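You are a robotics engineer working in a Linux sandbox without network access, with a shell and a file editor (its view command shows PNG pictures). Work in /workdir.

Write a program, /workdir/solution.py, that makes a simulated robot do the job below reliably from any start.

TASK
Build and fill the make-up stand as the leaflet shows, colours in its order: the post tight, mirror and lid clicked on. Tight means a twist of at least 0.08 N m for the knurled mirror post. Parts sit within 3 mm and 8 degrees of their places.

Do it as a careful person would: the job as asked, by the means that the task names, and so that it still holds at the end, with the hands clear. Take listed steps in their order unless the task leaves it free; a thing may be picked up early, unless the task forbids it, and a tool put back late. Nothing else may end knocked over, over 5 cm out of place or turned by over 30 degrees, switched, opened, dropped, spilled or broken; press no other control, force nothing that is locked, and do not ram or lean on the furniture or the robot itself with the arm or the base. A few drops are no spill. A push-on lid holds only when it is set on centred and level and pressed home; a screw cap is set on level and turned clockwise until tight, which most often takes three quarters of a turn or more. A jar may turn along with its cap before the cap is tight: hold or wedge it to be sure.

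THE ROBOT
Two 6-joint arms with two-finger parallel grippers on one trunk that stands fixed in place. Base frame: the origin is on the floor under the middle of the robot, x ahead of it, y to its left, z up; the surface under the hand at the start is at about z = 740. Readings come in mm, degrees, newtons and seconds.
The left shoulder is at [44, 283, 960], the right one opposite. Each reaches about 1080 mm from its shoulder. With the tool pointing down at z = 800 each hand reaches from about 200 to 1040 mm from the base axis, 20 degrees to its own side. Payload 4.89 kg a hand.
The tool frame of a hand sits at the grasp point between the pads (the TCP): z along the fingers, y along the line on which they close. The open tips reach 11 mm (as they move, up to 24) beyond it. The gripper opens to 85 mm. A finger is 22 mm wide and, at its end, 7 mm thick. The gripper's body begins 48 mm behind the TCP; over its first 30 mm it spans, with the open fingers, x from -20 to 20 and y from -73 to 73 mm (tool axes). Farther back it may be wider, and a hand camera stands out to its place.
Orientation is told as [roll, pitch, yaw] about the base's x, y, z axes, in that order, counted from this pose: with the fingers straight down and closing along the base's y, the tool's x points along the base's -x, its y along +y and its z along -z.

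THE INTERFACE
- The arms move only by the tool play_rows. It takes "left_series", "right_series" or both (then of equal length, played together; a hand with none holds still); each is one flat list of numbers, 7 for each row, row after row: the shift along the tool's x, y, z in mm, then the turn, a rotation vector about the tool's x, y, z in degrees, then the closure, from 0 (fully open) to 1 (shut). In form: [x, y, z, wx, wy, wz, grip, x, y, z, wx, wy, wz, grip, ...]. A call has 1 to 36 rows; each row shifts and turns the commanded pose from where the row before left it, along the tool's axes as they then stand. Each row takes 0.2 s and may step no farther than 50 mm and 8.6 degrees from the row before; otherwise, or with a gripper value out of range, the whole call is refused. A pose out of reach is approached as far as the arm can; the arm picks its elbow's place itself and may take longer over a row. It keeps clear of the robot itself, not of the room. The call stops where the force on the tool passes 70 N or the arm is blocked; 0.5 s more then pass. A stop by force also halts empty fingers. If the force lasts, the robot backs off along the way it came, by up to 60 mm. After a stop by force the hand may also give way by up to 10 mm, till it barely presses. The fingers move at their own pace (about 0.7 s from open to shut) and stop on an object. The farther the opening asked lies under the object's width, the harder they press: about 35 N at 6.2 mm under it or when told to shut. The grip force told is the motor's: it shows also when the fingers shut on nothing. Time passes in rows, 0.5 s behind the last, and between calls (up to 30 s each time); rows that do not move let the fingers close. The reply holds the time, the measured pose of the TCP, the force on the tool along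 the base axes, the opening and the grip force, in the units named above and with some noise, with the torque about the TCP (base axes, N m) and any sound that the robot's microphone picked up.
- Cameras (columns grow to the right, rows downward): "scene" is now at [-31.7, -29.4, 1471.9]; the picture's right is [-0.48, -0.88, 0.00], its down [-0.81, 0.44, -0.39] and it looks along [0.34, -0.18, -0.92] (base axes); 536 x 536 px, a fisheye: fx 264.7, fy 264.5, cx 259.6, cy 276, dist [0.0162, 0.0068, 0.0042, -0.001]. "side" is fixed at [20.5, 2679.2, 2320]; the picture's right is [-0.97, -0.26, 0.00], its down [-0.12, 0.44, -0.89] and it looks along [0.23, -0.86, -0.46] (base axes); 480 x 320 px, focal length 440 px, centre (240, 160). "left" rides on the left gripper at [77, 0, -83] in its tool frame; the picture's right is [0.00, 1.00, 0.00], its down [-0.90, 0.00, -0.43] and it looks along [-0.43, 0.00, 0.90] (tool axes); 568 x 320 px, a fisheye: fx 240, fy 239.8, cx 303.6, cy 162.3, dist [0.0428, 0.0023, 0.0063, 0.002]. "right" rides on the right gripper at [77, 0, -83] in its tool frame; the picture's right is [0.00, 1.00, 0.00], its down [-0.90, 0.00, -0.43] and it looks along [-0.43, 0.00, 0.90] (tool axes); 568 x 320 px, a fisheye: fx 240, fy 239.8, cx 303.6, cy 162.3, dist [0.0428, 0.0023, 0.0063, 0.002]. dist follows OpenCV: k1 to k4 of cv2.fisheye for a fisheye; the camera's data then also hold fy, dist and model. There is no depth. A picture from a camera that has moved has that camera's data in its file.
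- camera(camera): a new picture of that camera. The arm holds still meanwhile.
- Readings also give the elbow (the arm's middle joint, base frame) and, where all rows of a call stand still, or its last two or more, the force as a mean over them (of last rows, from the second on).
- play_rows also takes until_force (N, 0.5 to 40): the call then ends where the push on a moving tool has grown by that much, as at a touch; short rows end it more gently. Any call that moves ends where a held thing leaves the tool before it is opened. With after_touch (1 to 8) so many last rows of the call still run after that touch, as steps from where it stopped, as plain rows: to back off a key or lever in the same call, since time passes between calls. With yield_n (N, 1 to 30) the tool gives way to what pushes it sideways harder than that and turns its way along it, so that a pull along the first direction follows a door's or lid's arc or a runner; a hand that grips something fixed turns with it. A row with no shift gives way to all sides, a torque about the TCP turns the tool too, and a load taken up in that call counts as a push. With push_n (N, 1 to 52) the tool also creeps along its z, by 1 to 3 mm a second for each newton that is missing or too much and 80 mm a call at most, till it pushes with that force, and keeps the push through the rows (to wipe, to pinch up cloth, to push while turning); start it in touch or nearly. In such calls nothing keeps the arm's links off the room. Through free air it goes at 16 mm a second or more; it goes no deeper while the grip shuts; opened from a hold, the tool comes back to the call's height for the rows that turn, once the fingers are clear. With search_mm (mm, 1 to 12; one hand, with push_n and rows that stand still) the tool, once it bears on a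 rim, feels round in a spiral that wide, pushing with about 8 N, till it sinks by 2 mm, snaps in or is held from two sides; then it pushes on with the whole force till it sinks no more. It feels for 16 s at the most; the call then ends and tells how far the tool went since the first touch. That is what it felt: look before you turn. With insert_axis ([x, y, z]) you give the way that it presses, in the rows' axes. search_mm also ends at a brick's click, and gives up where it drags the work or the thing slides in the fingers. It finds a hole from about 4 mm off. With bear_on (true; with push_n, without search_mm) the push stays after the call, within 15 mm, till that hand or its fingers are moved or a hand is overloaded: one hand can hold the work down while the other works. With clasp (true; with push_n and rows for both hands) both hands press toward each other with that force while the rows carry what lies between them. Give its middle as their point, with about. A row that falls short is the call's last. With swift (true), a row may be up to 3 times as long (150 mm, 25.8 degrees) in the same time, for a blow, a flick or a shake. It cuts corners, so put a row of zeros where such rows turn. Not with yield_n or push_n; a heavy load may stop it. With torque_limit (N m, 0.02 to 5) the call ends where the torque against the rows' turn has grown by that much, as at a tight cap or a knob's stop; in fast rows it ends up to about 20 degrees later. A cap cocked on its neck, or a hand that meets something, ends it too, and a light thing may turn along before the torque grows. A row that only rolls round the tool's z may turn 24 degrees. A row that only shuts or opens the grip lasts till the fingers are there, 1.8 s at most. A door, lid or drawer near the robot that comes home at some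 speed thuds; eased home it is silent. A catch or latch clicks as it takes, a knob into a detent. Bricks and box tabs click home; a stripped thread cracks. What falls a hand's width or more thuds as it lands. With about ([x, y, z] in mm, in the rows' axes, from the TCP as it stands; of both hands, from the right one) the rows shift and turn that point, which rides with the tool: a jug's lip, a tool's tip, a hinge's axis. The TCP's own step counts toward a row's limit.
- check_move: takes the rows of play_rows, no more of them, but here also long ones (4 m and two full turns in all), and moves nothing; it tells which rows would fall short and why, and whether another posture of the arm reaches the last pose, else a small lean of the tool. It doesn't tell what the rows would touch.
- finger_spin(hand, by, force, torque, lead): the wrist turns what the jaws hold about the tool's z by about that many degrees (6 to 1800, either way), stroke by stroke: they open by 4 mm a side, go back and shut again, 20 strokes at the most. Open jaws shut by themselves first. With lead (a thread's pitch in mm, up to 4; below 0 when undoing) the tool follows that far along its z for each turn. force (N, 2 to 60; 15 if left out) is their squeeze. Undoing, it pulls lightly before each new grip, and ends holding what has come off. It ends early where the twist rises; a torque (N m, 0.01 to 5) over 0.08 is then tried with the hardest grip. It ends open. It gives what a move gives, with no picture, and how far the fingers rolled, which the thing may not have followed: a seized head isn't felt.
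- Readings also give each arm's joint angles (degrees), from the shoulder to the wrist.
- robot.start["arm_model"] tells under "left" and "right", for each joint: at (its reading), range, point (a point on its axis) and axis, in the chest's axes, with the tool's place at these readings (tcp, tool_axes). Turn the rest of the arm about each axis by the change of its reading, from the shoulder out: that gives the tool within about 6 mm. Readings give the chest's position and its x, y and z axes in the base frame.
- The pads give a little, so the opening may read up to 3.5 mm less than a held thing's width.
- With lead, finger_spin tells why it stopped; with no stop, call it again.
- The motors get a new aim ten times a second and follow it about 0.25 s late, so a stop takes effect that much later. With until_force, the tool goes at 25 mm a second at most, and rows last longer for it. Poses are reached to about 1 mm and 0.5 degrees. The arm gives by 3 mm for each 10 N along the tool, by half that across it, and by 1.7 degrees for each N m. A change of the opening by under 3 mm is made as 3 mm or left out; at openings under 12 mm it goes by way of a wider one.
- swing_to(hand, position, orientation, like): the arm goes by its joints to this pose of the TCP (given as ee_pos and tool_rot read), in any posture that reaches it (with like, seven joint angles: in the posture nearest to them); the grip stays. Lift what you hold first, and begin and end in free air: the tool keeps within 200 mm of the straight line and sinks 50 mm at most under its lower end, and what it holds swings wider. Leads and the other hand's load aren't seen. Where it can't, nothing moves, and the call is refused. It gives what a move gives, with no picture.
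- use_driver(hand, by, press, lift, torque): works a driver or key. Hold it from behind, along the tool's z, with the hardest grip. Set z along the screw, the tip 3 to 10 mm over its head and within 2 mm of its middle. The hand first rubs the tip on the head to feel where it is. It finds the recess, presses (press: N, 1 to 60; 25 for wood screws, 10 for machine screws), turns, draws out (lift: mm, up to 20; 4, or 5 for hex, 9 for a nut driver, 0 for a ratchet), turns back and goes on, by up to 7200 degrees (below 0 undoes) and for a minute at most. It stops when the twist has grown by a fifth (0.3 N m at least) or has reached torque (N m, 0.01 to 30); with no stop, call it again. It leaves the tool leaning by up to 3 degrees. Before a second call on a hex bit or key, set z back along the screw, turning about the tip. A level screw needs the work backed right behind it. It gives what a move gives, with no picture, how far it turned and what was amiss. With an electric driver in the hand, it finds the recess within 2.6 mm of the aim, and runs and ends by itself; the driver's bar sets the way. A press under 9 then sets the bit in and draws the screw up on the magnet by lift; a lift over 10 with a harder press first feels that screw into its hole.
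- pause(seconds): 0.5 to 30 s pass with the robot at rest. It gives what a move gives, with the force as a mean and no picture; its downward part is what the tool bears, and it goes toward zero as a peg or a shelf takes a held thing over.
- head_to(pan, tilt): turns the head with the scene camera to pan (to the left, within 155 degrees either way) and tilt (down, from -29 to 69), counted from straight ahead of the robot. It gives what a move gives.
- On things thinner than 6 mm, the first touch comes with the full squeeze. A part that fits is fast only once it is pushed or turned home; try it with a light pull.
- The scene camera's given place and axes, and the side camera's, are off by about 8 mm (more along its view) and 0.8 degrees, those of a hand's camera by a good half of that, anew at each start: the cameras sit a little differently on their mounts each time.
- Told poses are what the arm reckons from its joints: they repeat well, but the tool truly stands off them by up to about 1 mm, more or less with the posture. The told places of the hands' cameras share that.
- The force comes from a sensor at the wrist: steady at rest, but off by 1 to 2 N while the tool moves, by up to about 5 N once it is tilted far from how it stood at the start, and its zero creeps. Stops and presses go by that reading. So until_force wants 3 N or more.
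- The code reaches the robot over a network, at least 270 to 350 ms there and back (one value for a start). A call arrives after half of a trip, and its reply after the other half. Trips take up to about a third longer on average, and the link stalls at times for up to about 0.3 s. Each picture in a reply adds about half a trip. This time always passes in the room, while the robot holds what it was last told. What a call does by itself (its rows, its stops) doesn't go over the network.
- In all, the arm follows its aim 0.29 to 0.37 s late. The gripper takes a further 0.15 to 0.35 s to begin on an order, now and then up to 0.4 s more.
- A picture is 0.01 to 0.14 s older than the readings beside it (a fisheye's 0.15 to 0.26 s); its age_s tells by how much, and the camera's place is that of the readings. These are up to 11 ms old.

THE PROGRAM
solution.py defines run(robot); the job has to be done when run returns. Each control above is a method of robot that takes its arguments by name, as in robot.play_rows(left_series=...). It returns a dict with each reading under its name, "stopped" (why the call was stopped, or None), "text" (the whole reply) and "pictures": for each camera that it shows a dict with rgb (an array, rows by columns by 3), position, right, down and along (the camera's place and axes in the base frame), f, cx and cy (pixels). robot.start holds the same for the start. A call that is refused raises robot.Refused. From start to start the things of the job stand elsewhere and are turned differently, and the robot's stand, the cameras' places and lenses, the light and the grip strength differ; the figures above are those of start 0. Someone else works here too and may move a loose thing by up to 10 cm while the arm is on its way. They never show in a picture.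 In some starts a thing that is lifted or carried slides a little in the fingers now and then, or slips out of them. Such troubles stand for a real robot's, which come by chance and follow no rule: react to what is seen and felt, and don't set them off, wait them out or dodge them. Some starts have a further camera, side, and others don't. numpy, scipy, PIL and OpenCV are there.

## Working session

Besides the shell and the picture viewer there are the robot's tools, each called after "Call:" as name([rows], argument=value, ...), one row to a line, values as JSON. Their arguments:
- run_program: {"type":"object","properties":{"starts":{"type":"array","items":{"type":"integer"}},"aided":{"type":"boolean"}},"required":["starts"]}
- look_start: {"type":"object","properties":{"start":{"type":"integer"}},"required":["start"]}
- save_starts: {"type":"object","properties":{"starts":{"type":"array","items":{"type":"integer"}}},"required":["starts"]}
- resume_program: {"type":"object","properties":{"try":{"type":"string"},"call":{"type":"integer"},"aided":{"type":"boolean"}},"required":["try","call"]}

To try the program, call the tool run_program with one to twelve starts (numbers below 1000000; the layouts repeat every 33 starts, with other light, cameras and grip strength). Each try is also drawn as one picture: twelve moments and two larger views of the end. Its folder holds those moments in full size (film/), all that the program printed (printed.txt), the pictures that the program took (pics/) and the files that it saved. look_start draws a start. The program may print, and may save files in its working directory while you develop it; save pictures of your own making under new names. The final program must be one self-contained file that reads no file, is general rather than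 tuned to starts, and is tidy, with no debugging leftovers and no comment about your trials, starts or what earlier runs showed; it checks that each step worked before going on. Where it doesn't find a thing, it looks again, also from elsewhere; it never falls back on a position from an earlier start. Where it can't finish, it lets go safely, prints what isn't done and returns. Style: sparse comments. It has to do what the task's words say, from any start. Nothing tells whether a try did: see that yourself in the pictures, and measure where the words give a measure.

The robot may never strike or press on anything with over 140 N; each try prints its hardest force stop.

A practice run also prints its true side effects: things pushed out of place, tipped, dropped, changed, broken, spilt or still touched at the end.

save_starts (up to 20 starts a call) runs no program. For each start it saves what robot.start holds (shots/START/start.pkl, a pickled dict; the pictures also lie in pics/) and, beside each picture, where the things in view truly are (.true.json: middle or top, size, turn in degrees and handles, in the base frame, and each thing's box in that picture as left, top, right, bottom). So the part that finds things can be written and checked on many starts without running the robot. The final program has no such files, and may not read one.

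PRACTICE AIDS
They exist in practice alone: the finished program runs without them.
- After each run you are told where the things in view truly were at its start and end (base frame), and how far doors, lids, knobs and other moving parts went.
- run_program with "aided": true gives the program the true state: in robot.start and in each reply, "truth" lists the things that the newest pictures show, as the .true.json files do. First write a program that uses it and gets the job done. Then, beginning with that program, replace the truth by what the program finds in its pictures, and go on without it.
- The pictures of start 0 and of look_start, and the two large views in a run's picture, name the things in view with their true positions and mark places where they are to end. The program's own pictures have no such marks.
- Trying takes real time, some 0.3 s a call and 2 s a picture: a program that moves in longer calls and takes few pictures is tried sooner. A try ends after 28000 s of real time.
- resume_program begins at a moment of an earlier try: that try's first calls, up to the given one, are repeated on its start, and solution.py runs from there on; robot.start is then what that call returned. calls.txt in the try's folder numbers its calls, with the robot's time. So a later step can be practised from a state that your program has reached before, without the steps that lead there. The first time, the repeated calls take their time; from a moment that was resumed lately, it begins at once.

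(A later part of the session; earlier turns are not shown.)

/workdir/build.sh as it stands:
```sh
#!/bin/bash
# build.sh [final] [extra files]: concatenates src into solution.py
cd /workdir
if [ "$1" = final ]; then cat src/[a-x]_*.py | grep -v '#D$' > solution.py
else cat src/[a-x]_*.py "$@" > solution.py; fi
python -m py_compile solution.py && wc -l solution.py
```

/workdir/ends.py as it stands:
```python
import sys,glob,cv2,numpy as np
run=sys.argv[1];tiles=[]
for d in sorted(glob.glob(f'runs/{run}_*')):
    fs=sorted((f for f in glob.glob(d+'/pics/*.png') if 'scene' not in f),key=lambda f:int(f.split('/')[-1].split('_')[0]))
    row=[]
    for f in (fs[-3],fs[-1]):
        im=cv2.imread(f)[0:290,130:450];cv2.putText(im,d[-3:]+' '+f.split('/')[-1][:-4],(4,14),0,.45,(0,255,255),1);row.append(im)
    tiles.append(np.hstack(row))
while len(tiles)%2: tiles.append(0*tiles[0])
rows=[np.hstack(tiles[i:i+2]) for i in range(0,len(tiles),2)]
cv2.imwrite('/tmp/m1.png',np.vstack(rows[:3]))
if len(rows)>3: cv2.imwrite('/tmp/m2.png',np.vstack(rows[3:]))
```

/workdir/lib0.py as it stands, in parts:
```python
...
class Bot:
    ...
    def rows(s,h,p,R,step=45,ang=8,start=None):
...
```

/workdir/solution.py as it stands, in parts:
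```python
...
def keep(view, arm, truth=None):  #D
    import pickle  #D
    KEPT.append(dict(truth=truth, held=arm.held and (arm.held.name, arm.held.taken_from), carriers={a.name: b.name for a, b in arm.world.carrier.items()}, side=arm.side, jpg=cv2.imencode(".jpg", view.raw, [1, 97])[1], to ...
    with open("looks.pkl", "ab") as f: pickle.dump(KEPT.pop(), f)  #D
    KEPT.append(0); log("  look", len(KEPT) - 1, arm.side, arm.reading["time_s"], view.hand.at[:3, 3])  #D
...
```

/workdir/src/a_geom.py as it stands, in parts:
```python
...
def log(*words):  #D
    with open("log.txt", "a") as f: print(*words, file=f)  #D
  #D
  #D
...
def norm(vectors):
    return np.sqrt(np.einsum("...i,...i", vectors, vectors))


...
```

```bash
cd /workdir; cat offs.py | head -30; head -1 e040.txt; cat > e046.txt <<'E'
322 804 -46 6 807 -76 807 -76 772 -80 807 -76 694 -17 908 3 755 -100 751 -65 791 -96 787 -60 827 -94 824 -58 863 -90 860 -55 800 3
323 826 49 86 856 47 856 47 854 11 859 83 780 -57 794 160 871 -8 833 -5 873 27 838 30 875 63 840 67 877 100 842 102 776 52
324 825 11 -147 809 36 809 35 839 55 779 16 937 35 756 -82 845 80 864 49 814 60 833 30 784 41 803 11 754 22 773 -10 852 -32
325 821 -45 -85 791 -48 792 -48 788 -12 795 -83 852 65 869 -149 769 5 804 7 773 -32 807 -29 775 -68 810 -65 778 -104 814 -101 871 -41
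326 831 104 -169 826 133 826 133 861 140 790 126 945 87 733 45 874 162 883 126 839 155 846 120 804 148 811 112 769 140 776 106 841 55
327 809 24 116 836 37 836 37 852 4 820 69 822 -91 726 102 876 -4 844 -21 861 28 829 11 844 61 813 45 828 93 796 78 765 1
328 745 60 7 748 31 748 30 712 26 784 35 634 87 847 113 697 6 693 41 732 10 728 46 768 14 763 50 804 19 800 55 739 110
329 767 56 163 776 85 776 85 810 74 742 95 860 -13 652 48 832 86 822 53 798 98 789 62 764 107 753 73 728 118 718 83 753 8
330 805 -30 -97 775 -27 775 -27 780 9 771 -63 857 72 832 -143 763 28 800 23 760 -7 794 -12 755 -42 790 -47 751 -78 786 -84 854 -36
331 806 65 -34 789 41 790 41 760 61 819 21 740 158 917 38 734 55 754 86 764 36 785 66 794 16 814 44 823 -5 845 25 834 107
332 790 -21 93 820 -19 820 -20 817 17 820 -20 757 -132 744 83 840 -72 805 -75 839 -37 804 -38 837 0 801 -2 834 36 799 33 740 -24
352 814 99 -89 784 98 785 98 784 134 785 62 852 208 856 -8 764 151 802 153 767 116 802 117 768 80 803 80 768 43 804 44 864 100
E
python offs.py e046.txt | cut -c1-170; python ends.py 046; python mstat.py 046 | cut -c1-140
```

```text
"""offs.py file : offsets of the true end places; order: base(x y yaw) long 3 shorts cup pot (lip pol)x4 post"""
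import sys,numpy as np
F,R,S=-30,40,50
P=dict(long=(0,F),s1=(0,F),s2=(-36,F),s3=(36,F),cup=(-108,R),pot=(108,R))
for c,u in zip(('red','ora','pin','pur'),(-54,-18,18,54)): P[c+'L']=(u,F-18);P[c+'P']=(u,F+18)
P['post']=(0,S);N=list(P);Q=np.array(list(P.values()),float)
for l in open(sys.argv[1]):
    v=np.array(l.split(),float);s,b,yaw,p=int(v[0]),v[1:3],v[3],v[4:].reshape(-1,2)
    fixed=[0,1,2,3,14]
    def loc(a):
        c,n=np.cos(np.radians(a)),np.sin(np.radians(a));return (p-b)@np.array([[c,-n],[n,c]])
    a=min(np.arange(yaw-.5,yaw+.51,.05),key=lambda a:((loc(a)-Q)[[0,1,2,3,4,5,14]]**2).sum())
    e=np.linalg.norm(loc(a)-Q,axis=1);k=np.argsort(-e)[:3]
    print(s,'worst',[(N[i],round(float(e[i]),1)) for i in k])
300 809 175 -178 808 205 808 205 844 206 772 204 918 140 702 131 861 226 863 189 825 224 825 189 788 223 790 187 755 222 754 185 811 125
322 worst [('s3', 35.9), ('purP', 2.5), ('pinP', 2.0)]
323 worst [('redP', 1.6), ('oraP', 1.2), ('cup', 1.2)]
324 worst [('purP', 1.9), ('redP', 1.3), ('s1', 1.3)]
325 worst [('oraL', 1.7), ('purL', 1.3), ('purP', 1.3)]
326 worst [('redP', 1.4), ('cup', 1.3), ('pot', 1.2)]
327 worst [('oraP', 2.6), ('redP', 2.0), ('oraL', 1.7)]
328 worst [('pinP', 1.3), ('cup', 1.0), ('long', 1.0)]
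329 worst [('oraP', 1.4), ('oraL', 1.1), ('purL', 1.1)]
330 worst [('redP', 2.1), ('purP', 1.9), ('oraP', 1.7)]
331 worst [('s1', 1.2), ('cup', 1.2), ('purP', 1.1)]
332 worst [('s2', 72.3), ('s3', 36.8), ('pot', 1.5)]
352 worst [('pinL', 1.6), ('purL', 1.4), ('redL', 1.4)]
046 322 PICK t0 | h-0.8 SNAP p7:22N,dz-1.4,side2
046 323 PICK t0 | h-0.7 SNAP p7:24N,dz-1.3,side1
046 324 PICK t15 | h8.7 search p11:18N,dz-14.3,side5 h1.3 SNAP p8:22N,dz-1.3,side1
046 325 PICK t30 | h10.9 search SNAP p8:17N,dz-4.8,side2
046 326 PICK t0 | h9.4 search SNAP p5:22N,dz-1.2,side5
046 327 PICK t0 | S4.5/0 h-5.5 p11:20N,dz-10.6,side0 h-0.6 SNAP p7:22N,dz-1.1,side2
046 328 PICK t0 | S3.0/0 h-4.0 SNAP p7:24N,dz-1.0,side3
046 329 PICK t0 | S9.0/0 | h-0.8 p11:18N,dz-9.2,side2 h-0.8 SNAP p7:22N,dz-1.2,side3
046 330 PICK t30 | h9.0 search p11:20N,dz-10.2,side3 h3.4 SNAP p7:21N,dz-1.5,side1
046 331 PICK t0 | S3.0/0 h5.6 search SNAP p5:22N,dz-0.9,side4
046 332 PICK t0 | h9.2 search SNAP p7:18N,dz-4.8,side3
046 352 PICK t0 | S6.0/0 | h9.1 search SNAP p7:21N,dz-1.2,side2
```

View /tmp/m1.png

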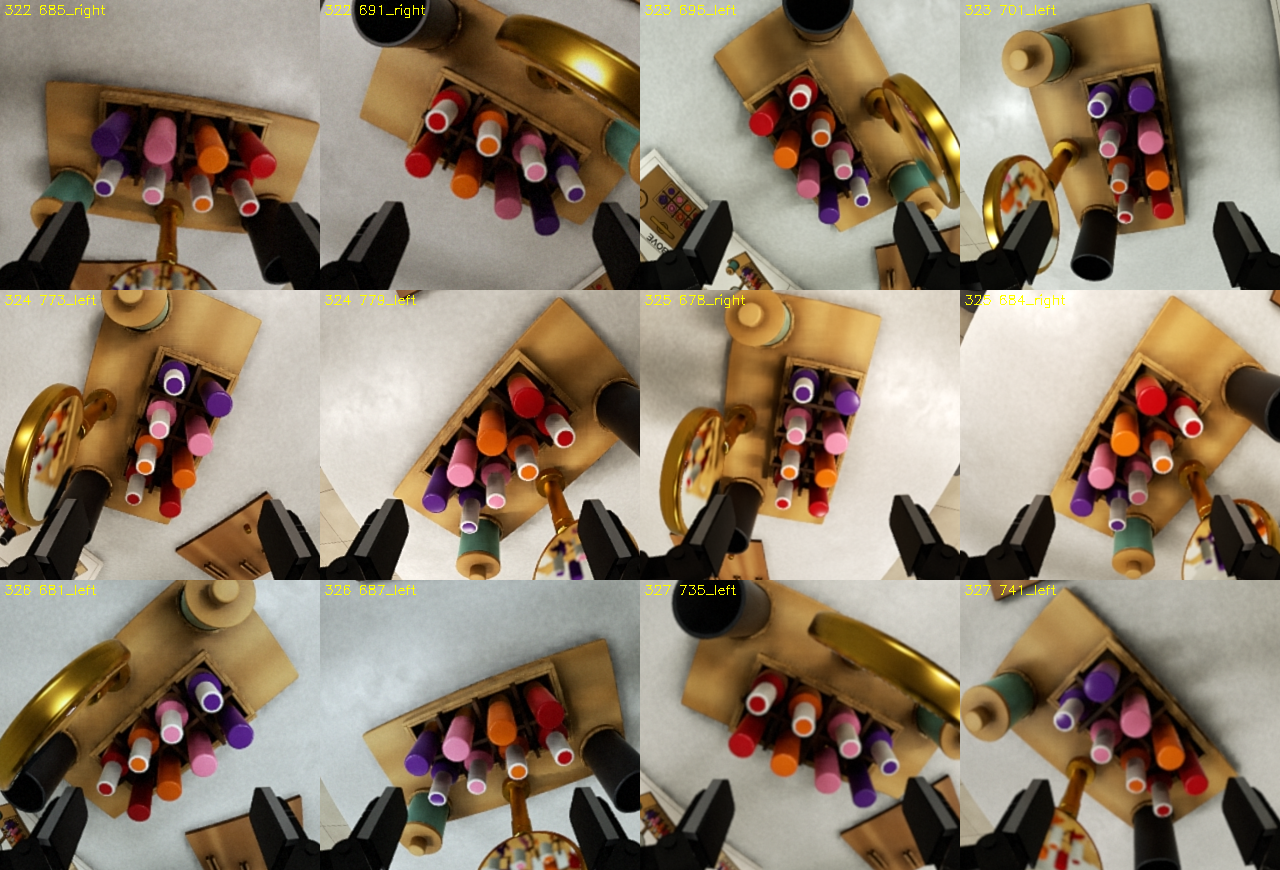

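```bash
cd /workdir; cat > perr.py <<'E'
import sys,re,numpy as np
exec(open('offs.py').read().split('for l in open')[0])
H=dict(red='red',ora='orange',pin='pink',pur='purple');rows=[]
for l in open('e046.txt'):
    v=np.array(l.split(),float);s,b,yaw,p=int(v[0]),v[1:3],v[3],v[4:].reshape(-1,2)
    def loc(a):
        c,n=np.cos(np.radians(a)),np.sin(np.radians(a));return (p-b)@np.array([[c,-n],[n,c]])
    fx=[i for i in (0,1,2,3,14) if np.linalg.norm((loc(yaw)-Q)[i])<5]
    a=min(np.arange(yaw-.5,yaw+.51,.05),key=lambda a:((loc(a)-Q)[fx+[4,5]]**2).sum())
    E=loc(a)-Q;E-=E[fx].sum(0)/(len(fx)+1)
    T=open(f'runs/046_start{s}/log.txt').read()
    for i,n in enumerate(N):
        if n[-1] in 'LP' and n[:3] in H:
            name=H[n[:3]]+(' lipstick' if n[-1]=='L' else ' polish')
            est=[np.array(x.split(),float) for x in re.findall(rf'seated {name} \S+ \S+ \[(.*)\]',T)]
            pl=re.findall(rf'place {name} (\w+) \S+ yaw (\S+)',T)[-1];tilt=re.findall(rf'pick {name} .* tilt (\d+)',T)[-1]
            # error and estimate in the tool's horizontal axes
            r=np.radians(float(pl[1])-a);R2=np.array([[np.cos(r),np.sin(r)],[-np.sin(r),np.cos(r)]])
            rows.append((s,n,pl[0][0],int(tilt),E[i],R2@E[i],np.linalg.norm(est[0][:2]),np.linalg.norm(est[-1][:2])))
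for k in 'LP':
    R=[r for r in rows if r[1][-1]==k];A=np.array([r[4] for r in R]);B=np.array([r[5] for r in R])
    print(k,'base mean',A.mean(0).round(2),'sd',A.std(0).round(2),'tool mean',B.mean(0).round(2),'sd',B.std(0).round(2))
for r in sorted(rows,key=lambda r:-np.linalg.norm(r[4]))[:14]: print(r[:4],r[4].round(1),r[5].round(1),round(r[6],1),round(r[7],1))
e=np.array([(np.linalg.norm(r[4]),r[6],r[7]) for r in rows]);print(np.corrcoef(e.T).round(2),e.mean(0))
E
python perr.py; grep -n "IN_HAND\|SETTLED" src/[a-c]*.py | head -3 | cut -c1-200; grep -n '"polish"\|"lipstick"' src/a_geom.py src/e_plan.py | cut -c1-220
```

```text
L base mean [ 0.07 -0.1 ] sd [0.54 0.65] tool mean [-0.32 -0.13] sd [0.6  0.51]
P base mean [ 0.19 -0.3 ] sd [0.74 0.73] tool mean [-0.55 -0.1 ] sd [0.62 0.72]
(322, 'purP', 'r', 15) [ 0.5 -1.9] [-1.9 -0.5] 1.3 1.8
(327, 'oraP', 'r', 0) [-2.  -0.1] [-1.1  1.6] 1.4 1.9
(323, 'redP', 'r', 0) [0.6 1.7] [-1.5  1. ] 0.5 1.2
(330, 'redP', 'l', 0) [1.6 0.9] [ 0.9 -1.6] 1.0 1.0
(322, 'redP', 'r', 0) [-0.9 -1.4] [-1.4  1. ] 1.4 1.6
(331, 'pinP', 'r', 0) [ 0.6 -1.6] [-1.6 -0.6] 1.2 1.3
(322, 'pinL', 'r', 0) [-0.1 -1.6] [-1.2 -1.1] 1.3 1.1
(330, 'purP', 'r', 0) [ 1.5 -0.5] [-1.5 -0.3] 0.7 1.1
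(322, 'pinP', 'r', 0) [ 0.4 -1.5] [-1.5 -0.4] 1.1 1.1
(327, 'redP', 'r', 0) [-1.3  0.7] [-1.  -1.1] 0.9 1.3
(352, 'redL', 'r', 15) [ 0.7 -1.3] [-1.3 -0.7] 0.7 0.9
(330, 'oraP', 'r', 0) [ 1. -1.] [-1. -1.] 0.8 0.7
(329, 'purL', 'r', 0) [ 1.3 -0.3] [-0.8  1.2] 0.6 1.4
(331, 'redL', 'r', 0) [ 0.2 -1.4] [-1.1 -0.9] 0.7 0.5
[[1.   0.53 0.56]
 [0.53 1.   0.69]
 [0.56 0.69 1.  ]] [0.88635975 0.65725394 0.823775  ]
src/b_view.py:178:SETTLED = (2, 2, 1.5, 2, 2, 2)
src/b_view.py:179:IN_HAND = (0.4, 1.5, 0.5, 0.3, 0.3, 0.5)
src/c_find.py:391:            rate(at, SETTLED if tumbled else FLAT, 0.08)
src/a_geom.py:262:COLUMNS, ROWS = (-54, -18, 18, 54), {"polish": FRAME_Y + 18, "lipstick": FRAME_Y - 18}
src/e_plan.py:56:    "polish": grasps(16, [(0, 0, 56)], PITCHES, (10, 6, 3)) + grasps(28, [(0, 0, 17)], LOW_PITCHES, (8, 2), cost=3)
src/e_plan.py:59:    "lipstick": grasps(21, [(0, 0, 52)], PITCHES, (10, 5, 1)) + grasps(21, [(0, 0, 19)], LOW_PITCHES, (8, 1), cost=3)
```

```bash
cd /workdir; ./build.sh final; python lint.py; cp solution.py /tmp/final_v2.py; diff /tmp/final_v1.py solution.py | grep '^>' | cut -c1-150; grep -c "log(\|keep(\|open(" solution.py; awk 'length>135' solution.py | wc -l
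```

```text
2251 solution.py
unused def run
unused global _
undefined set()
>     patience = 20
>         if not self.held and self.opening < self.width - 10 and self.room(self.aim, self.opening, self.obstacles()) > 5:
>             self.grip(self.opening)
>     The thing meets the anchor's rim at the height of the entry; once it is in, it bears below the limit."""
>     def __init__(self, offset, anchor=None, entry=0, limit=12, fastens=False):
>         self.offset, self.anchor, self.entry, self.limit, self.fastens = offset, anchor, entry, limit, fastens
>             self.sink(arm, seat, seat.at @ turn @ arm.grasp)
>         threaded = seat.fastens and kind(thing) == "post"
>         fast = threaded or not seat.fastens or self.click(arm)
>     def sink(self, arm, seat, home):
>         """Lowers the held thing till it bears. If that is too high up, it feels for the way in, also from either side."""
>         height, across = 4, unit(np.cross(home[:3, 1], Z))
>         limit = -np.inf if seat.fastens and self.misses else seat.limit
>         for aside in (0, 3, -3) if seat.fastens else (0,):
>             arm.settle(shifted(home, (seat.entry + height) * Z + aside * across))
>             height = self.touch_down(arm, home)
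>             if height > limit:
>                 if seat.fastens:  # it may have slid in the fingers, so only a drop shows that it is in
>                     limit = height - 0.45 * seat.entry
>                 arm.bear_down(np.array([arm.aim] * 2), push_n=9, search_mm=4)
>                 height = (arm.at - home)[2, 3]
>             if height <= limit or "snap" in arm.heard:
>                 return
>             arm.go(shifted(arm.aim, seat.entry * Z), step=3)
>         raise Trouble(f"the {arm.held.name} does not go in")
>     def click(self, arm):
>         for _ in range(11):
>         fast = self.click(arm)
>         seats["post"] = Seat(standing(0, STUD_Y, 0, PLATE), base, 10, 7, fastens=True)
>         seats["mirror"] = Seat(standing(0, STUD_Y, 0, PLATE + 62.5), base, 13, 2, fastens=True)
>         seats["cup"] = Seat(standing(-108, RING_Y, 0, PLATE), base, 6, 3)
>         seats["pot"] = Seat(standing(108, RING_Y, 0, PLATE), base, 6, 3)
>         seats["lid"] = Seat(standing(0, 0, 0, 50), things["pot"], 5, 3.2, fastens=True)
>                 seats[f"{hue} {row}"] = Seat(standing(x, y, 0, PLATE), base, 30, 6)
>         if thing is self.undone()[0] and not seat.fastens and self.in_place(thing):
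>         for _ in range(40):
>                 print("Trying again:", trouble)
3
0
```

Call:
run_program(starts=[333,334,335,336,337,338,339,340,341,342,343,344])

```text
start 333: the program ran to its end; ended at 2326 s after 790 calls; force stops 0; side effects: none; picture: runs/047_start333/film.png
truly, at the start (base frame, mm): bamboo stand base middle [813.0, 169.0, 755.0], turned -178.0 degrees; long divider middle [1003.0, 386.0, 763.0], turned -76.0 degrees; short divider middle [950.0, 414.0, 763.0], turned -76.0 degrees; short divider middle [906.0, 403.0, 763.0], turned -76.0 degrees; short divider middle [864.0, 393.0, 763.0], turned -76.0 degrees; black brush cup middle [649.0, 351.0, 783.0], turned -174.0 degrees; teal cotton pot middle [1044.0, -193.0, 768.0], turned 66.0 degrees; red lipstick middle [922.0, -312.0, 776.0], turned 131.0 degrees; red nail polish middle [808.0, -171.0, 776.0], turned -54.0 degrees; orange lipstick middle [733.0, 30.0, 776.0], turned 60.0 degrees; orange nail polish middle [790.0, -264.0, 776.0], turned 11.0 degrees; pink lipstick middle [851.0, -410.0, 776.0], turned -62.0 degrees; pink nail polish middle [682.0, -274.0, 776.0], turned 65.0 degrees; purple lipstick middle [671.0, -57.0, 776.0], turned 176.0 degrees; purple nail polish middle [886.0, -128.0, 776.0], turned 56.0 degrees; knurled mirror post middle [612.0, 84.0, 751.0], turned 146.0 degrees
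truly, at the end (base frame, mm): bamboo stand base middle [811.0, 172.0, 755.0], turned -178.0 degrees; long divider middle [810.0, 202.0, 769.0], turned 2.0 degrees; short divider middle [810.0, 202.0, 769.0], turned 91.0 degrees; short divider middle [846.0, 202.0, 769.0], turned -89.0 degrees; short divider middle [774.0, 200.0, 769.0], turned -89.0 degrees; black brush cup middle [920.0, 135.0, 796.0], turned 147.0 degrees; teal cotton pot middle [704.0, 128.0, 781.0], turned 76.0 degrees; red lipstick middle [863.0, 220.0, 790.0], turned 78.0 degrees; red nail polish middle [865.0, 186.0, 790.0], turned -69.0 degrees; orange lipstick middle [827.0, 220.0, 790.0], turned 32.0 degrees; orange nail polish middle [828.0, 185.0, 790.0], turned 0.0 degrees; pink lipstick middle [791.0, 218.0, 790.0], turned -11.0 degrees; pink nail polish middle [793.0, 184.0, 790.0], turned 59.0 degrees; purple lipstick middle [756.0, 219.0, 790.0], turned 154.0 degrees; purple nail polish middle [757.0, 181.0, 790.0], turned 29.0 degrees; knurled mirror post middle [812.0, 122.0, 791.0], turned 146.0 degrees
Trying again: the first short divider slipped out of the fingers
Trying again: the mirror slipped out of the fingers
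Trying again: the pink lipstick is not where it was

start 334: the program ran to its end; ended at 1867 s after 631 calls; force stops 0; side effects: none; picture: runs/047_start334/film.png
truly, at the start (base frame, mm): bamboo stand base middle [809.0, -67.0, 755.0], turned -169.0 degrees; long divider middle [941.0, 288.0, 763.0], turned -70.0 degrees; short divider middle [885.0, 310.0, 763.0], turned -70.0 degrees; short divider middle [843.0, 295.0, 763.0], turned -70.0 degrees; short divider middle [802.0, 280.0, 763.0], turned -70.0 degrees; black brush cup middle [642.0, 370.0, 783.0], turned -110.0 degrees; teal cotton pot middle [701.0, -234.0, 768.0], turned -65.0 degrees; red lipstick middle [704.0, -364.0, 776.0], turned -164.0 degrees; red nail polish middle [788.0, -208.0, 776.0], turned -157.0 degrees; orange lipstick middle [606.0, -93.0, 776.0], turned -20.0 degrees; orange nail polish middle [1008.0, -342.0, 776.0], turned -171.0 degrees; pink lipstick middle [874.0, -347.0, 776.0], turned 8.0 degrees; pink nail polish middle [829.0, -447.0, 776.0], turned 60.0 degrees; purple lipstick middle [628.0, 166.0, 776.0], turned -78.0 degrees; purple nail polish middle [821.0, -293.0, 776.0], turned 5.0 degrees; knurled mirror post middle [686.0, 97.0, 751.0], turned -79.0 degrees
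truly, at the end (base frame, mm): bamboo stand base middle [806.0, -61.0, 755.0], turned -169.0 degrees; long divider middle [801.0, -32.0, 769.0], turned 11.0 degrees; short divider middle [801.0, -32.0, 769.0], turned -79.0 degrees; short divider middle [836.0, -25.0, 769.0], turned -79.0 degrees; short divider middle [765.0, -39.0, 769.0], turned -79.0 degrees; black brush cup middle [920.0, -79.0, 796.0], turned -81.0 degrees; teal cotton pot middle [708.0, -122.0, 781.0], turned -64.0 degrees; red lipstick middle [850.0, -4.0, 790.0], turned 130.0 degrees; red nail polish middle [857.0, -39.0, 790.0], turned 130.0 degrees; orange lipstick middle [814.0, -11.0, 790.0], turned -16.0 degrees; orange nail polish middle [822.0, -46.0, 790.0], turned 112.0 degrees; pink lipstick middle [779.0, -17.0, 790.0], turned -21.0 degrees; pink nail polish middle [787.0, -53.0, 790.0], turned -11.0 degrees; purple lipstick middle [745.0, -25.0, 790.0], turned -52.0 degrees; purple nail polish middle [751.0, -60.0, 790.0], turned -14.0 degrees; knurled mirror post middle [816.0, -110.0, 791.0], turned -140.0 degrees

start 335: the program ran to its end; ended at 1886 s after 669 calls; force stops 0; side effects: none; picture: runs/047_start335/film.png
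truly, at the start (base frame, mm): bamboo stand base middle [762.0, 194.0, 755.0], turned -3.0 degrees; long divider middle [962.0, 385.0, 763.0], turned -105.0 degrees; short divider middle [928.0, 435.0, 763.0], turned -105.0 degrees; short divider middle [885.0, 446.0, 763.0], turned -105.0 degrees; short divider middle [843.0, 457.0, 763.0], turned -105.0 degrees; black brush cup middle [739.0, 360.0, 783.0], turned -16.0 degrees; teal cotton pot middle [970.0, 175.0, 768.0], turned 55.0 degrees; red lipstick middle [709.0, -226.0, 776.0], turned 146.0 degrees; red nail polish middle [946.0, -161.0, 776.0], turned -60.0 degrees; orange lipstick middle [661.0, -362.0, 776.0], turned 96.0 degrees; orange nail polish middle [822.0, -236.0, 776.0], turned -117.0 degrees; pink lipstick middle [655.0, -268.0, 776.0], turned -171.0 degrees; pink nail polish middle [815.0, -331.0, 776.0], turned 4.0 degrees; purple lipstick middle [750.0, -309.0, 776.0], turned 152.0 degrees; purple nail polish middle [956.0, -85.0, 776.0], turned 160.0 degrees; knurled mirror post middle [702.0, 5.0, 751.0], turned 131.0 degrees
truly, at the end (base frame, mm): bamboo stand base middle [760.0, 190.0, 755.0], turned -3.0 degrees; long divider middle [758.0, 161.0, 769.0], turned 177.0 degrees; short divider middle [758.0, 161.0, 769.0], turned -93.0 degrees; short divider middle [722.0, 163.0, 769.0], turned -94.0 degrees; short divider middle [794.0, 159.0, 769.0], turned -93.0 degrees; black brush cup middle [654.0, 237.0, 796.0], turned -15.0 degrees; teal cotton pot middle [870.0, 224.0, 781.0], turned 162.0 degrees; red lipstick middle [703.0, 145.0, 790.0], turned -164.0 degrees; red nail polish middle [705.0, 180.0, 790.0], turned 6.0 degrees; orange lipstick middle [740.0, 144.0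, 790.0], turned 140.0 degrees; orange nail polish middle [740.0, 178.0, 790.0], turned -75.0 degrees; pink lipstick middle [775.0, 142.0, 790.0], turned -141.0 degrees; pink nail polish middle [777.0, 176.0, 790.0], turned 77.0 degrees; purple lipstick middle [810.0, 139.0, 790.0], turned -175.0 degrees; purple nail polish middle [813.0, 175.0, 790.0], turned -176.0 degrees; knurled mirror post middle [763.0, 240.0, 791.0], turned 156.0 degrees
Trying again: the cup is not where it was
Trying again: the orange lipstick is not where it was
Trying again: the pink lipstick slipped out of the fingers

start 336: the program ran to its end; ended at 1972 s after 676 calls; force stops 0; side effects: none; picture: runs/047_start336/film.png
truly, at the start (base frame, mm): bamboo stand base middle [917.0, 49.0, 755.0], turned -19.0 degrees; long divider middle [967.0, 333.0, 763.0], turned -94.0 degrees; short divider middle [925.0, 376.0, 763.0], turned -94.0 degrees; short divider middle [880.0, 379.0, 763.0], turned -94.0 degrees; short divider middle [837.0, 382.0, 763.0], turned -94.0 degrees; black brush cup middle [739.0, 472.0, 783.0], turned -52.0 degrees; teal cotton pot middle [885.0, -276.0, 768.0], turned -177.0 degrees; red lipstick middle [716.0, -132.0, 776.0], turned -158.0 degrees; red nail polish middle [777.0, -357.0, 776.0], turned -145.0 degrees; orange lipstick middle [873.0, -99.0, 776.0], turned 109.0 degrees; orange nail polish middle [947.0, -294.0, 776.0], turned 26.0 degrees; pink lipstick middle [894.0, -431.0, 776.0], turned 39.0 degrees; pink nail polish middle [820.0, -116.0, 776.0], turned 26.0 degrees; purple lipstick middle [1040.0, -246.0, 776.0], turned -154.0 degrees; purple nail polish middle [808.0, -438.0, 776.0], turned -143.0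 degrees; knurled mirror post middle [736.0, 216.0, 751.0], turned -93.0 degrees
truly, at the end (base frame, mm): bamboo stand base middle [809.0, 31.0, 755.0], turned -19.0 degrees; long divider middle [799.0, 3.0, 769.0], turned 161.0 degrees; short divider middle [799.0, 3.0, 769.0], turned -109.0 degrees; short divider middle [765.0, 15.0, 769.0], turned -109.0 degrees; short divider middle [833.0, -9.0, 769.0], turned 71.0 degrees; black brush cup middle [719.0, 103.0, 796.0], turned -50.0 degrees; teal cotton pot middle [924.0, 34.0, 781.0], turned -100.0 degrees; red lipstick middle [742.0, 3.0, 790.0], turned -134.0 degrees; red nail polish middle [754.0, 37.0, 790.0], turned -66.0 degrees; orange lipstick middle [775.0, -8.0, 790.0], turned 120.0 degrees; orange nail polish middle [788.0, 25.0, 790.0], turned 68.0 degrees; pink lipstick middle [809.0, -20.0, 790.0], turned 83.0 degrees; pink nail polish middle [821.0, 13.0, 790.0], turned 83.0 degrees; purple lipstick middle [844.0, -32.0, 790.0], turned -46.0 degrees; purple nail polish middle [856.0, 2.0, 790.0], turned 5.0 degrees; knurled mirror post middle [825.0, 79.0, 791.0], turned -159.0 degrees
Trying again: the second short divider slipped out of the fingers
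Trying again: the third short divider slipped out of the fingers

start 337: the program ran to its end; ended at 2212 s after 731 calls; force stops 0; side effects: none; picture: runs/047_start337/film.png
truly, at the start (base frame, mm): bamboo stand base middle [939.0, -90.0, 755.0], turned -104.0 degrees; long divider middle [936.0, 248.0, 763.0], turned -72.0 degrees; short divider middle [881.0, 271.0, 763.0], turned -72.0 degrees; short divider middle [838.0, 257.0, 763.0], turned -72.0 degrees; short divider middle [797.0, 243.0, 763.0], turned -72.0 degrees; black brush cup middle [774.0, -24.0, 783.0], turned -135.0 degrees; teal cotton pot middle [706.0, -332.0, 768.0], turned -102.0 degrees; red lipstick middle [823.0, -501.0, 776.0], turned 146.0 degrees; red nail polish middle [929.0, -306.0, 776.0], turned -95.0 degrees; orange lipstick middle [801.0, -228.0, 776.0], turned -109.0 degrees; orange nail polish middle [709.0, -178.0, 776.0], turned 59.0 degrees; pink lipstick middle [665.0, -262.0, 776.0], turned -45.0 degrees; pink nail polish middle [766.0, -148.0, 776.0], turned 117.0 degrees; purple lipstick middle [725.0, -542.0, 776.0], turned 27.0 degrees; purple nail polish middle [674.0, -503.0, 776.0], turned -35.0 degrees; knurled mirror post middle [604.0, -180.0, 751.0], turned -147.0 degrees
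truly, at the end (base frame, mm): bamboo stand base middle [814.0, -45.0, 755.0], turned -57.0 degrees; long divider middle [789.0, -61.0, 769.0], turned -57.0 degrees; short divider middle [789.0, -61.0, 769.0], turned 33.0 degrees; short divider middle [769.0, -31.0, 769.0], turned 33.0 degrees; short divider middle [808.0, -92.0, 769.0], turned 32.0 degrees; black brush cup middle [789.0, 67.0, 796.0], turned -133.0 degrees; teal cotton pot middle [905.0, -115.0, 781.0], turned -97.0 degrees; red lipstick middle [744.0, -26.0, 790.0], turned 175.0 degrees; red nail polish middle [775.0, -7.0, 790.0], turned -56.0 degrees; orange lipstick middle [764.0, -55.0, 790.0], turned -126.0 degrees; orange nail polish middle [794.0, -37.0, 790.0], turned 87.0 degrees; pink lipstick middle [784.0, -87.0, 790.0], turned -58.0 degrees; pink nail polish middle [813.0, -67.0, 790.0], turned 138.0 degrees; purple lipstick middle [802.0, -116.0, 790.0], turned 32.0 degrees; purple nail polish middle [833.0, -98.0, 790.0], turned 79.0 degrees; knurled mirror post middle [856.0, -19.0, 791.0], turned 179.0 degrees
Trying again: the second short divider does not go in
Trying again: the pot is not where it was

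start 338: the program ran to its end; ended at 2237 s after 738 calls; force stops 0; side effects: none; picture: runs/047_start338/film.png
truly, at the start (base frame, mm): bamboo stand base middle [852.0, 97.0, 755.0], turned 37.0 degrees; long divider middle [890.0, 405.0, 763.0], turned -94.0 degrees; short divider middle [847.0, 447.0, 763.0], turned -94.0 degrees; short divider middle [802.0, 450.0, 763.0], turned -94.0 degrees; short divider middle [759.0, 453.0, 763.0], turned -94.0 degrees; black brush cup middle [661.0, 311.0, 783.0], turned 63.0 degrees; teal cotton pot middle [894.0, -247.0, 768.0], turned 8.0 degrees; red lipstick middle [658.0, -118.0, 776.0], turned 68.0 degrees; red nail polish middle [911.0, -368.0, 776.0], turned -89.0 degrees; orange lipstick middle [656.0, 146.0, 776.0], turned 47.0 degrees; orange nail polish middle [796.0, -125.0, 776.0], turned 173.0 degrees; pink lipstick middle [727.0, -316.0, 776.0], turned -107.0 degrees; pink nail polish middle [962.0, -80.0, 776.0], turned 94.0 degrees; purple lipstick middle [730.0, -270.0, 776.0], turned -115.0 degrees; purple nail polish middle [606.0, -46.0, 776.0], turned -122.0 degrees; knurled mirror post middle [1046.0, 343.0, 751.0], turned 73.0 degrees
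truly, at the end (base frame, mm): bamboo stand base middle [852.0, 97.0, 755.0], turned 36.0 degrees; long divider middle [870.0, 73.0, 769.0], turned -144.0 degrees; short divider middle [870.0, 73.0, 769.0], turned 126.0 degrees; short divider middle [840.0, 52.0, 769.0], turned 126.0 degrees; short divider middle [899.0, 94.0, 769.0], turned 126.0 degrees; black brush cup middle [741.0, 65.0, 796.0], turned 66.0 degrees; teal cotton pot middle [915.0, 193.0, 781.0], turned 22.0 degrees; red lipstick middle [836.0, 26.0, 790.0], turned 65.0 degrees; red nail polish middle [816.0, 55.0, 790.0], turned -118.0 degrees; orange lipstick middle [866.0, 48.0, 790.0], turned 45.0 degrees; orange nail polish middle [844.0, 76.0, 790.0], turned -113.0 degrees; pink lipstick middle [894.0, 69.0, 790.0], turned -120.0 degrees; pink nail polish middle [873.0, 97.0, 790.0], turned 148.0 degrees; purple lipstick middle [923.0, 90.0, 790.0], turned -156.0 degrees; purple nail polish middle [904.0, 117.0, 790.0], turned -4.0 degrees; knurled mirror post middle [822.0, 137.0, 791.0], turned -118.0 degrees
Trying again: the post slipped out of the fingers
Trying again: the pot slipped out of the fingers
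Trying again: the purple polish slipped out of the fingers

start 339: the program ran to its end; ended at 1876 s after 646 calls; force stops 0; side effects: none; picture: runs/047_start339/film.png
truly, at the start (base frame, mm): bamboo stand base middle [807.0, 50.0, 755.0], turned -93.0 degrees; long divider middle [876.0, 361.0, 763.0], turned -79.0 degrees; short divider middle [824.0, 391.0, 763.0], turned -79.0 degrees; short divider middle [780.0, 382.0, 763.0], turned -79.0 degrees; short divider middle [738.0, 374.0, 763.0], turned -79.0 degrees; black brush cup middle [663.0, 127.0, 783.0], turned -83.0 degrees; teal cotton pot middle [984.0, -212.0, 768.0], turned -170.0 degrees; red lipstick middle [779.0, -138.0, 776.0], turned -45.0 degrees; red nail polish middle [710.0, -248.0, 776.0], turned 168.0 degrees; orange lipstick middle [805.0, -421.0, 776.0], turned -156.0 degrees; orange nail polish middle [821.0, -285.0, 776.0], turned -5.0 degrees; pink lipstick middle [617.0, -42.0, 776.0], turned -60.0 degrees; pink nail polish middle [812.0, -223.0, 776.0], turned 75.0 degrees; purple lipstick middle [869.0, -341.0, 776.0], turned 97.0 degrees; purple nail polish middle [1019.0, 22.0, 776.0], turned 159.0 degrees; knurled mirror post middle [984.0, 118.0, 752.0], turned 137.0 degrees
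truly, at the end (base frame, mm): bamboo stand base middle [798.0, 54.0, 755.0], turned -92.0 degrees; long divider middle [768.0, 56.0, 769.0], turned -93.0 degrees; short divider middle [768.0, 56.0, 769.0], turned -2.0 degrees; short divider middle [770.0, 91.0, 769.0], turned -3.0 degrees; short divider middle [766.0, 20.0, 769.0], turned -3.0 degrees; black brush cup middle [842.0, 160.0, 796.0], turned -114.0 degrees; teal cotton pot middle [832.0, -55.0, 781.0], turned -147.0 degrees; red lipstick middle [750.0, 110.0, 790.0], turned -64.0 degrees; red nail polish middle [787.0, 109.0, 790.0], turned 167.0 degrees; orange lipstick middle [751.0, 74.0, 790.0], turned 166.0 degrees; orange nail polish middle [786.0, 73.0, 790.0], turned -10.0 degrees; pink lipstick middle [749.0, 39.0, 790.0], turned -118.0 degrees; pink nail polish middle [784.0, 38.0, 790.0], turned 63.0 degrees; purple lipstick middle [748.0, 3.0, 790.0], turned 58.0 degrees; purple nail polish middle [784.0, 1.0, 790.0], turned -169.0 degrees; knurled mirror post middle [848.0, 52.0, 791.0], turned 90.0 degrees
Trying again: the second short divider slipped out of the fingers
Trying again: the pink lipstick slipped out of the fingers

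start 340: the program ran to its end; ended at 1862 s after 635 calls; force stops 0; side effects: none; picture: runs/047_start340/film.png
truly, at the start (base frame, mm): bamboo stand base middle [813.0, -48.0, 755.0], turned -91.0 degrees; long divider middle [965.0, 202.0, 763.0], turned -101.0 degrees; short divider middle [928.0, 250.0, 763.0], turned -101.0 degrees; short divider middle [884.0, 259.0, 763.0], turned -101.0 degrees; short divider middle [842.0, 267.0, 763.0], turned -101.0 degrees; black brush cup middle [642.0, 189.0, 783.0], turned -167.0 degrees; teal cotton pot middle [667.0, -48.0, 768.0], turned -171.0 degrees; red lipstick middle [657.0, -298.0, 776.0], turned 46.0 degrees; red nail polish middle [821.0, -396.0, 776.0], turned 143.0 degrees; orange lipstick middle [775.0, -265.0, 776.0], turned -94.0 degrees; orange nail polish middle [848.0, -282.0, 776.0], turned 106.0 degrees; pink lipstick middle [694.0, -236.0, 776.0], turned -19.0 degrees; pink nail polish middle [932.0, 63.0, 776.0], turned -169.0 degrees; purple lipstick middle [1059.0, -326.0, 776.0], turned 27.0 degrees; purple nail polish middle [607.0, -272.0, 776.0], turned 77.0 degrees; knurled mirror post middle [650.0, 81.0, 752.0], turned 162.0 degrees
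truly, at the end (base frame, mm): bamboo stand base middle [809.0, -48.0, 755.0], turned -90.0 degrees; long divider middle [779.0, -48.0, 769.0], turned -90.0 degrees; short divider middle [779.0, -48.0, 769.0], turned 180.0 degrees; short divider middle [779.0, -12.0, 769.0], turned 180.0 degrees; short divider middle [779.0, -84.0, 769.0], turned 180.0 degrees; black brush cup middle [850.0, 60.0, 796.0], turned 179.0 degrees; teal cotton pot middle [848.0, -155.0, 781.0], turned -148.0 degrees; red lipstick middle [761.0, 6.0, 790.0], turned 43.0 degrees; red nail polish middle [797.0, 6.0, 790.0], turned 150.0 degrees; orange lipstick middle [761.0, -30.0, 790.0], turned -148.0 degrees; orange nail polish middle [797.0, -30.0, 790.0], turned 109.0 degrees; pink lipstick middle [761.0, -65.0, 790.0], turned -73.0 degrees; pink nail polish middle [795.0, -66.0, 790.0], turned -157.0 degrees; purple lipstick middle [761.0, -103.0, 790.0], turned 73.0 degrees; purple nail polish middle [796.0, -102.0, 790.0], turned 130.0 degrees; knurled mirror post middle [859.0, -48.0, 791.0], turned 17.0 degrees

start 341: the program ran to its end; ended at 1710 s after 595 calls; force stops 0; side effects: none; picture: runs/047_start341/film.png
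truly, at the start (base frame, mm): bamboo stand base middle [788.0, -34.0, 755.0], turned -91.0 degrees; long divider middle [790.0, 224.0, 763.0], turned -91.0 degrees; short divider middle [746.0, 264.0, 763.0], turned -91.0 degrees; short divider middle [701.0, 265.0, 763.0], turned -91.0 degrees; short divider middle [658.0, 266.0, 763.0], turned -91.0 degrees; black brush cup middle [908.0, 163.0, 783.0], turned -23.0 degrees; teal cotton pot middle [988.0, -334.0, 768.0], turned -59.0 degrees; red lipstick middle [783.0, -239.0, 776.0], turned 44.0 degrees; red nail polish middle [933.0, -223.0, 776.0], turned 45.0 degrees; orange lipstick middle [746.0, -454.0, 776.0], turned -158.0 degrees; orange nail polish middle [675.0, -433.0, 776.0], turned -20.0 degrees; pink lipstick middle [854.0, -234.0, 776.0], turned -165.0 degrees; pink nail polish middle [929.0, 13.0, 776.0], turned 161.0 degrees; purple lipstick middle [639.0, -193.0, 776.0], turned -19.0 degrees; purple nail polish middle [612.0, -23.0, 776.0], turned 171.0 degrees; knurled mirror post middle [766.0, 364.0, 752.0], turned -4.0 degrees
truly, at the end (base frame, mm): bamboo stand base middle [788.0, -28.0, 755.0], turned -91.0 degrees; long divider middle [758.0, -28.0, 769.0], turned -91.0 degrees; short divider middle [758.0, -28.0, 769.0], turned -1.0 degrees; short divider middle [759.0, 8.0, 769.0], turned -1.0 degrees; short divider middle [757.0, -64.0, 769.0], turned -1.0 degrees; black brush cup middle [830.0, 78.0, 796.0], turned -64.0 degrees; teal cotton pot middle [826.0, -136.0, 781.0], turned -41.0 degrees; red lipstick middle [741.0, 27.0, 790.0], turned 41.0 degrees; red nail polish middle [777.0, 25.0, 790.0], turned 47.0 degrees; orange lipstick middle [740.0, -10.0, 790.0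], turned 173.0 degrees; orange nail polish middle [776.0, -10.0, 790.0], turned -7.0 degrees; pink lipstick middle [740.0, -46.0, 790.0], turned 148.0 degrees; pink nail polish middle [776.0, -46.0, 790.0], turned -165.0 degrees; purple lipstick middle [739.0, -81.0, 790.0], turned -34.0 degrees; purple nail polish middle [775.0, -83.0, 790.0], turned -150.0 degrees; knurled mirror post middle [838.0, -29.0, 791.0], turned -162.0 degrees

start 342: the program ran to its end; ended at 1736 s after 596 calls; force stops 0; side effects: none; picture: runs/047_start342/film.png
truly, at the start (base frame, mm): bamboo stand base middle [784.0, 40.0, 755.0], turned -87.0 degrees; long divider middle [905.0, 285.0, 763.0], turned -90.0 degrees; short divider middle [860.0, 325.0, 763.0], turned -90.0 degrees; short divider middle [815.0, 325.0, 763.0], turned -90.0 degrees; short divider middle [772.0, 325.0, 763.0], turned -90.0 degrees; black brush cup middle [641.0, 101.0, 783.0], turned -115.0 degrees; teal cotton pot middle [936.0, -68.0, 768.0], turned -66.0 degrees; red lipstick middle [617.0, -189.0, 776.0], turned -103.0 degrees; red nail polish middle [769.0, -300.0, 776.0], turned -86.0 degrees; orange lipstick middle [878.0, -421.0, 776.0], turned 179.0 degrees; orange nail polish middle [745.0, -202.0, 776.0], turned 12.0 degrees; pink lipstick middle [1025.0, -305.0, 776.0], turned -109.0 degrees; pink nail polish middle [615.0, -28.0, 776.0], turned -109.0 degrees; purple lipstick middle [656.0, -303.0, 776.0], turned 86.0 degrees; purple nail polish middle [870.0, -372.0, 776.0], turned -48.0 degrees; knurled mirror post middle [803.0, 472.0, 751.0], turned 84.0 degrees
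truly, at the end (base frame, mm): bamboo stand base middle [782.0, 38.0, 755.0], turned -87.0 degrees; long divider middle [753.0, 37.0, 769.0], turned -87.0 degrees; short divider middle [753.0, 37.0, 769.0], turned -177.0 degrees; short divider middle [751.0, 73.0, 769.0], turned -177.0 degrees; short divider middle [754.0, 1.0, 769.0], turned -177.0 degrees; black brush cup middle [817.0, 149.0, 796.0], turned -147.0 degrees; teal cotton pot middle [827.0, -67.0, 781.0], turned -57.0 degrees; red lipstick middle [731.0, 90.0, 790.0], turned -92.0 degrees; red nail polish middle [768.0, 92.0, 790.0], turned -82.0 degrees; orange lipstick middle [733.0, 54.0, 790.0], turned 153.0 degrees; orange nail polish middle [768.0, 56.0, 790.0], turned 13.0 degrees; pink lipstick middle [735.0, 18.0, 790.0], turned -50.0 degrees; pink nail polish middle [772.0, 20.0, 790.0], turned -127.0 degrees; purple lipstick middle [737.0, -17.0, 790.0], turned 45.0 degrees; purple nail polish middle [774.0, -16.0, 790.0], turned 25.0 degrees; knurled mirror post middle [832.0, 41.0, 791.0], turned -32.0 degrees

start 343: the program ran to its end; ended at 2279 s after 793 calls; force stops 0; side effects: none; picture: runs/047_start343/film.png
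truly, at the start (base frame, mm): bamboo stand base middle [889.0, -16.0, 755.0], turned -40.0 degrees; long divider middle [1000.0, 236.0, 763.0], turned -103.0 degrees; short divider middle [965.0, 285.0, 763.0], turned -103.0 degrees; short divider middle [921.0, 295.0, 763.0], turned -103.0 degrees; short divider middle [879.0, 304.0, 763.0], turned -103.0 degrees; black brush cup middle [677.0, 100.0, 783.0], turned -112.0 degrees; teal cotton pot middle [701.0, -230.0, 768.0], turned -175.0 degrees; red lipstick middle [627.0, -245.0, 776.0], turned 98.0 degrees; red nail polish middle [644.0, -162.0, 776.0], turned 41.0 degrees; orange lipstick middle [772.0, -210.0, 776.0], turned 133.0 degrees; orange nail polish middle [648.0, -381.0, 776.0], turned -131.0 degrees; pink lipstick middle [719.0, -300.0, 776.0], turned -5.0 degrees; pink nail polish middle [666.0, -304.0, 776.0], turned 129.0 degrees; purple lipstick middle [840.0, -233.0, 776.0], turned 167.0 degrees; purple nail polish middle [865.0, -455.0, 776.0], turned 29.0 degrees; knurled mirror post middle [709.0, 237.0, 751.0], turned -94.0 degrees
truly, at the end (base frame, mm): bamboo stand base middle [802.0, -40.0, 755.0], turned -69.0 degrees; long divider middle [774.0, -51.0, 769.0], turned -69.0 degrees; short divider middle [774.0, -51.0, 769.0], turned -159.0 degrees; short divider middle [761.0, -17.0, 769.0], turned -159.0 degrees; short divider middle [787.0, -85.0, 769.0], turned -159.0 degrees; black brush cup middle [800.0, 74.0, 796.0], turned -113.0 degrees; teal cotton pot middle [878.0, -126.0, 781.0], turned -160.0 degrees; red lipstick middle [737.0, -7.0, 790.0], turned 98.0 degrees; red nail polish middle [771.0, 6.0, 790.0], turned 44.0 degrees; orange lipstick middle [751.0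, -40.0, 790.0], turned 104.0 degrees; orange nail polish middle [784.0, -28.0, 790.0], turned -104.0 degrees; pink lipstick middle [763.0, -74.0, 790.0], turned -24.0 degrees; purple lipstick middle [776.0, -108.0, 790.0], turned 145.0 degrees; purple nail polish middle [810.0, -95.0, 790.0], turned 125.0 degrees; knurled mirror post middle [848.0, -22.0, 791.0], turned 92.0 degrees; round stand mirror middle [848.0, -22.0, 868.0], turned -69.0 degrees
Trying again: the long divider slipped out of the fingers
Trying again: the first short divider does not go in

start 344: the program ran to its end; ended at 1907 s after 657 calls; force stops 0; side effects: none; picture: runs/047_start344/film.png
truly, at the start (base frame, mm): bamboo stand base middle [737.0, -147.0, 755.0], turned 50.0 degrees; long divider middle [848.0, 168.0, 763.0], turned -94.0 degrees; short divider middle [806.0, 211.0, 763.0], turned -94.0 degrees; short divider middle [761.0, 214.0, 763.0], turned -94.0 degrees; short divider middle [718.0, 217.0, 763.0], turned -94.0 degrees; black brush cup middle [637.0, 137.0, 783.0], turned 78.0 degrees; teal cotton pot middle [965.0, -236.0, 768.0], turned 20.0 degrees; red lipstick middle [613.0, -432.0, 776.0], turned -27.0 degrees; red nail polish middle [685.0, -388.0, 776.0], turned 73.0 degrees; orange lipstick middle [827.0, -348.0, 776.0], turned -82.0 degrees; orange nail polish middle [806.0, -562.0, 776.0], turned -63.0 degrees; pink lipstick middle [779.0, -415.0, 776.0], turned -117.0 degrees; pink nail polish middle [950.0, -305.0, 776.0], turned -120.0 degrees; purple lipstick middle [737.0, -461.0, 776.0], turned 86.0 degrees; purple nail polish middle [911.0, -437.0, 776.0], turned 177.0 degrees; knurled mirror post middle [918.0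, 75.0, 751.0], turned 178.0 degrees
truly, at the end (base frame, mm): bamboo stand base middle [729.0, -140.0, 755.0], turned 52.0 degrees; long divider middle [752.0, -158.0, 769.0], turned -128.0 degrees; short divider middle [752.0, -158.0, 769.0], turned -38.0 degrees; short divider middle [730.0, -186.0, 769.0], turned -38.0 degrees; short divider middle [775.0, -130.0, 769.0], turned -38.0 degrees; black brush cup middle [631.0, -201.0, 796.0], turned 67.0 degrees; teal cotton pot middle [763.0, -30.0, 781.0], turned 126.0 degrees; red lipstick middle [733.0, -212.0, 790.0], turned -30.0 degrees; red nail polish middle [706.0, -190.0, 790.0], turned 149.0 degrees; orange lipstick middle [756.0, -184.0, 790.0], turned -63.0 degrees; orange nail polish middle [727.0, -161.0, 790.0], turned 68.0 degrees; pink lipstick middle [778.0, -156.0, 790.0], turned 161.0 degrees; pink nail polish middle [749.0, -133.0, 790.0], turned 24.0 degrees; purple lipstick middle [800.0, -126.0, 790.0], turned 16.0 degrees; purple nail polish middle [772.0, -105.0, 790.0], turned 139.0 degrees; knurled mirror post middle [689.0, -109.0, 791.0], turned -160.0 degrees
Trying again: the red polish slipped out of the fingers
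```

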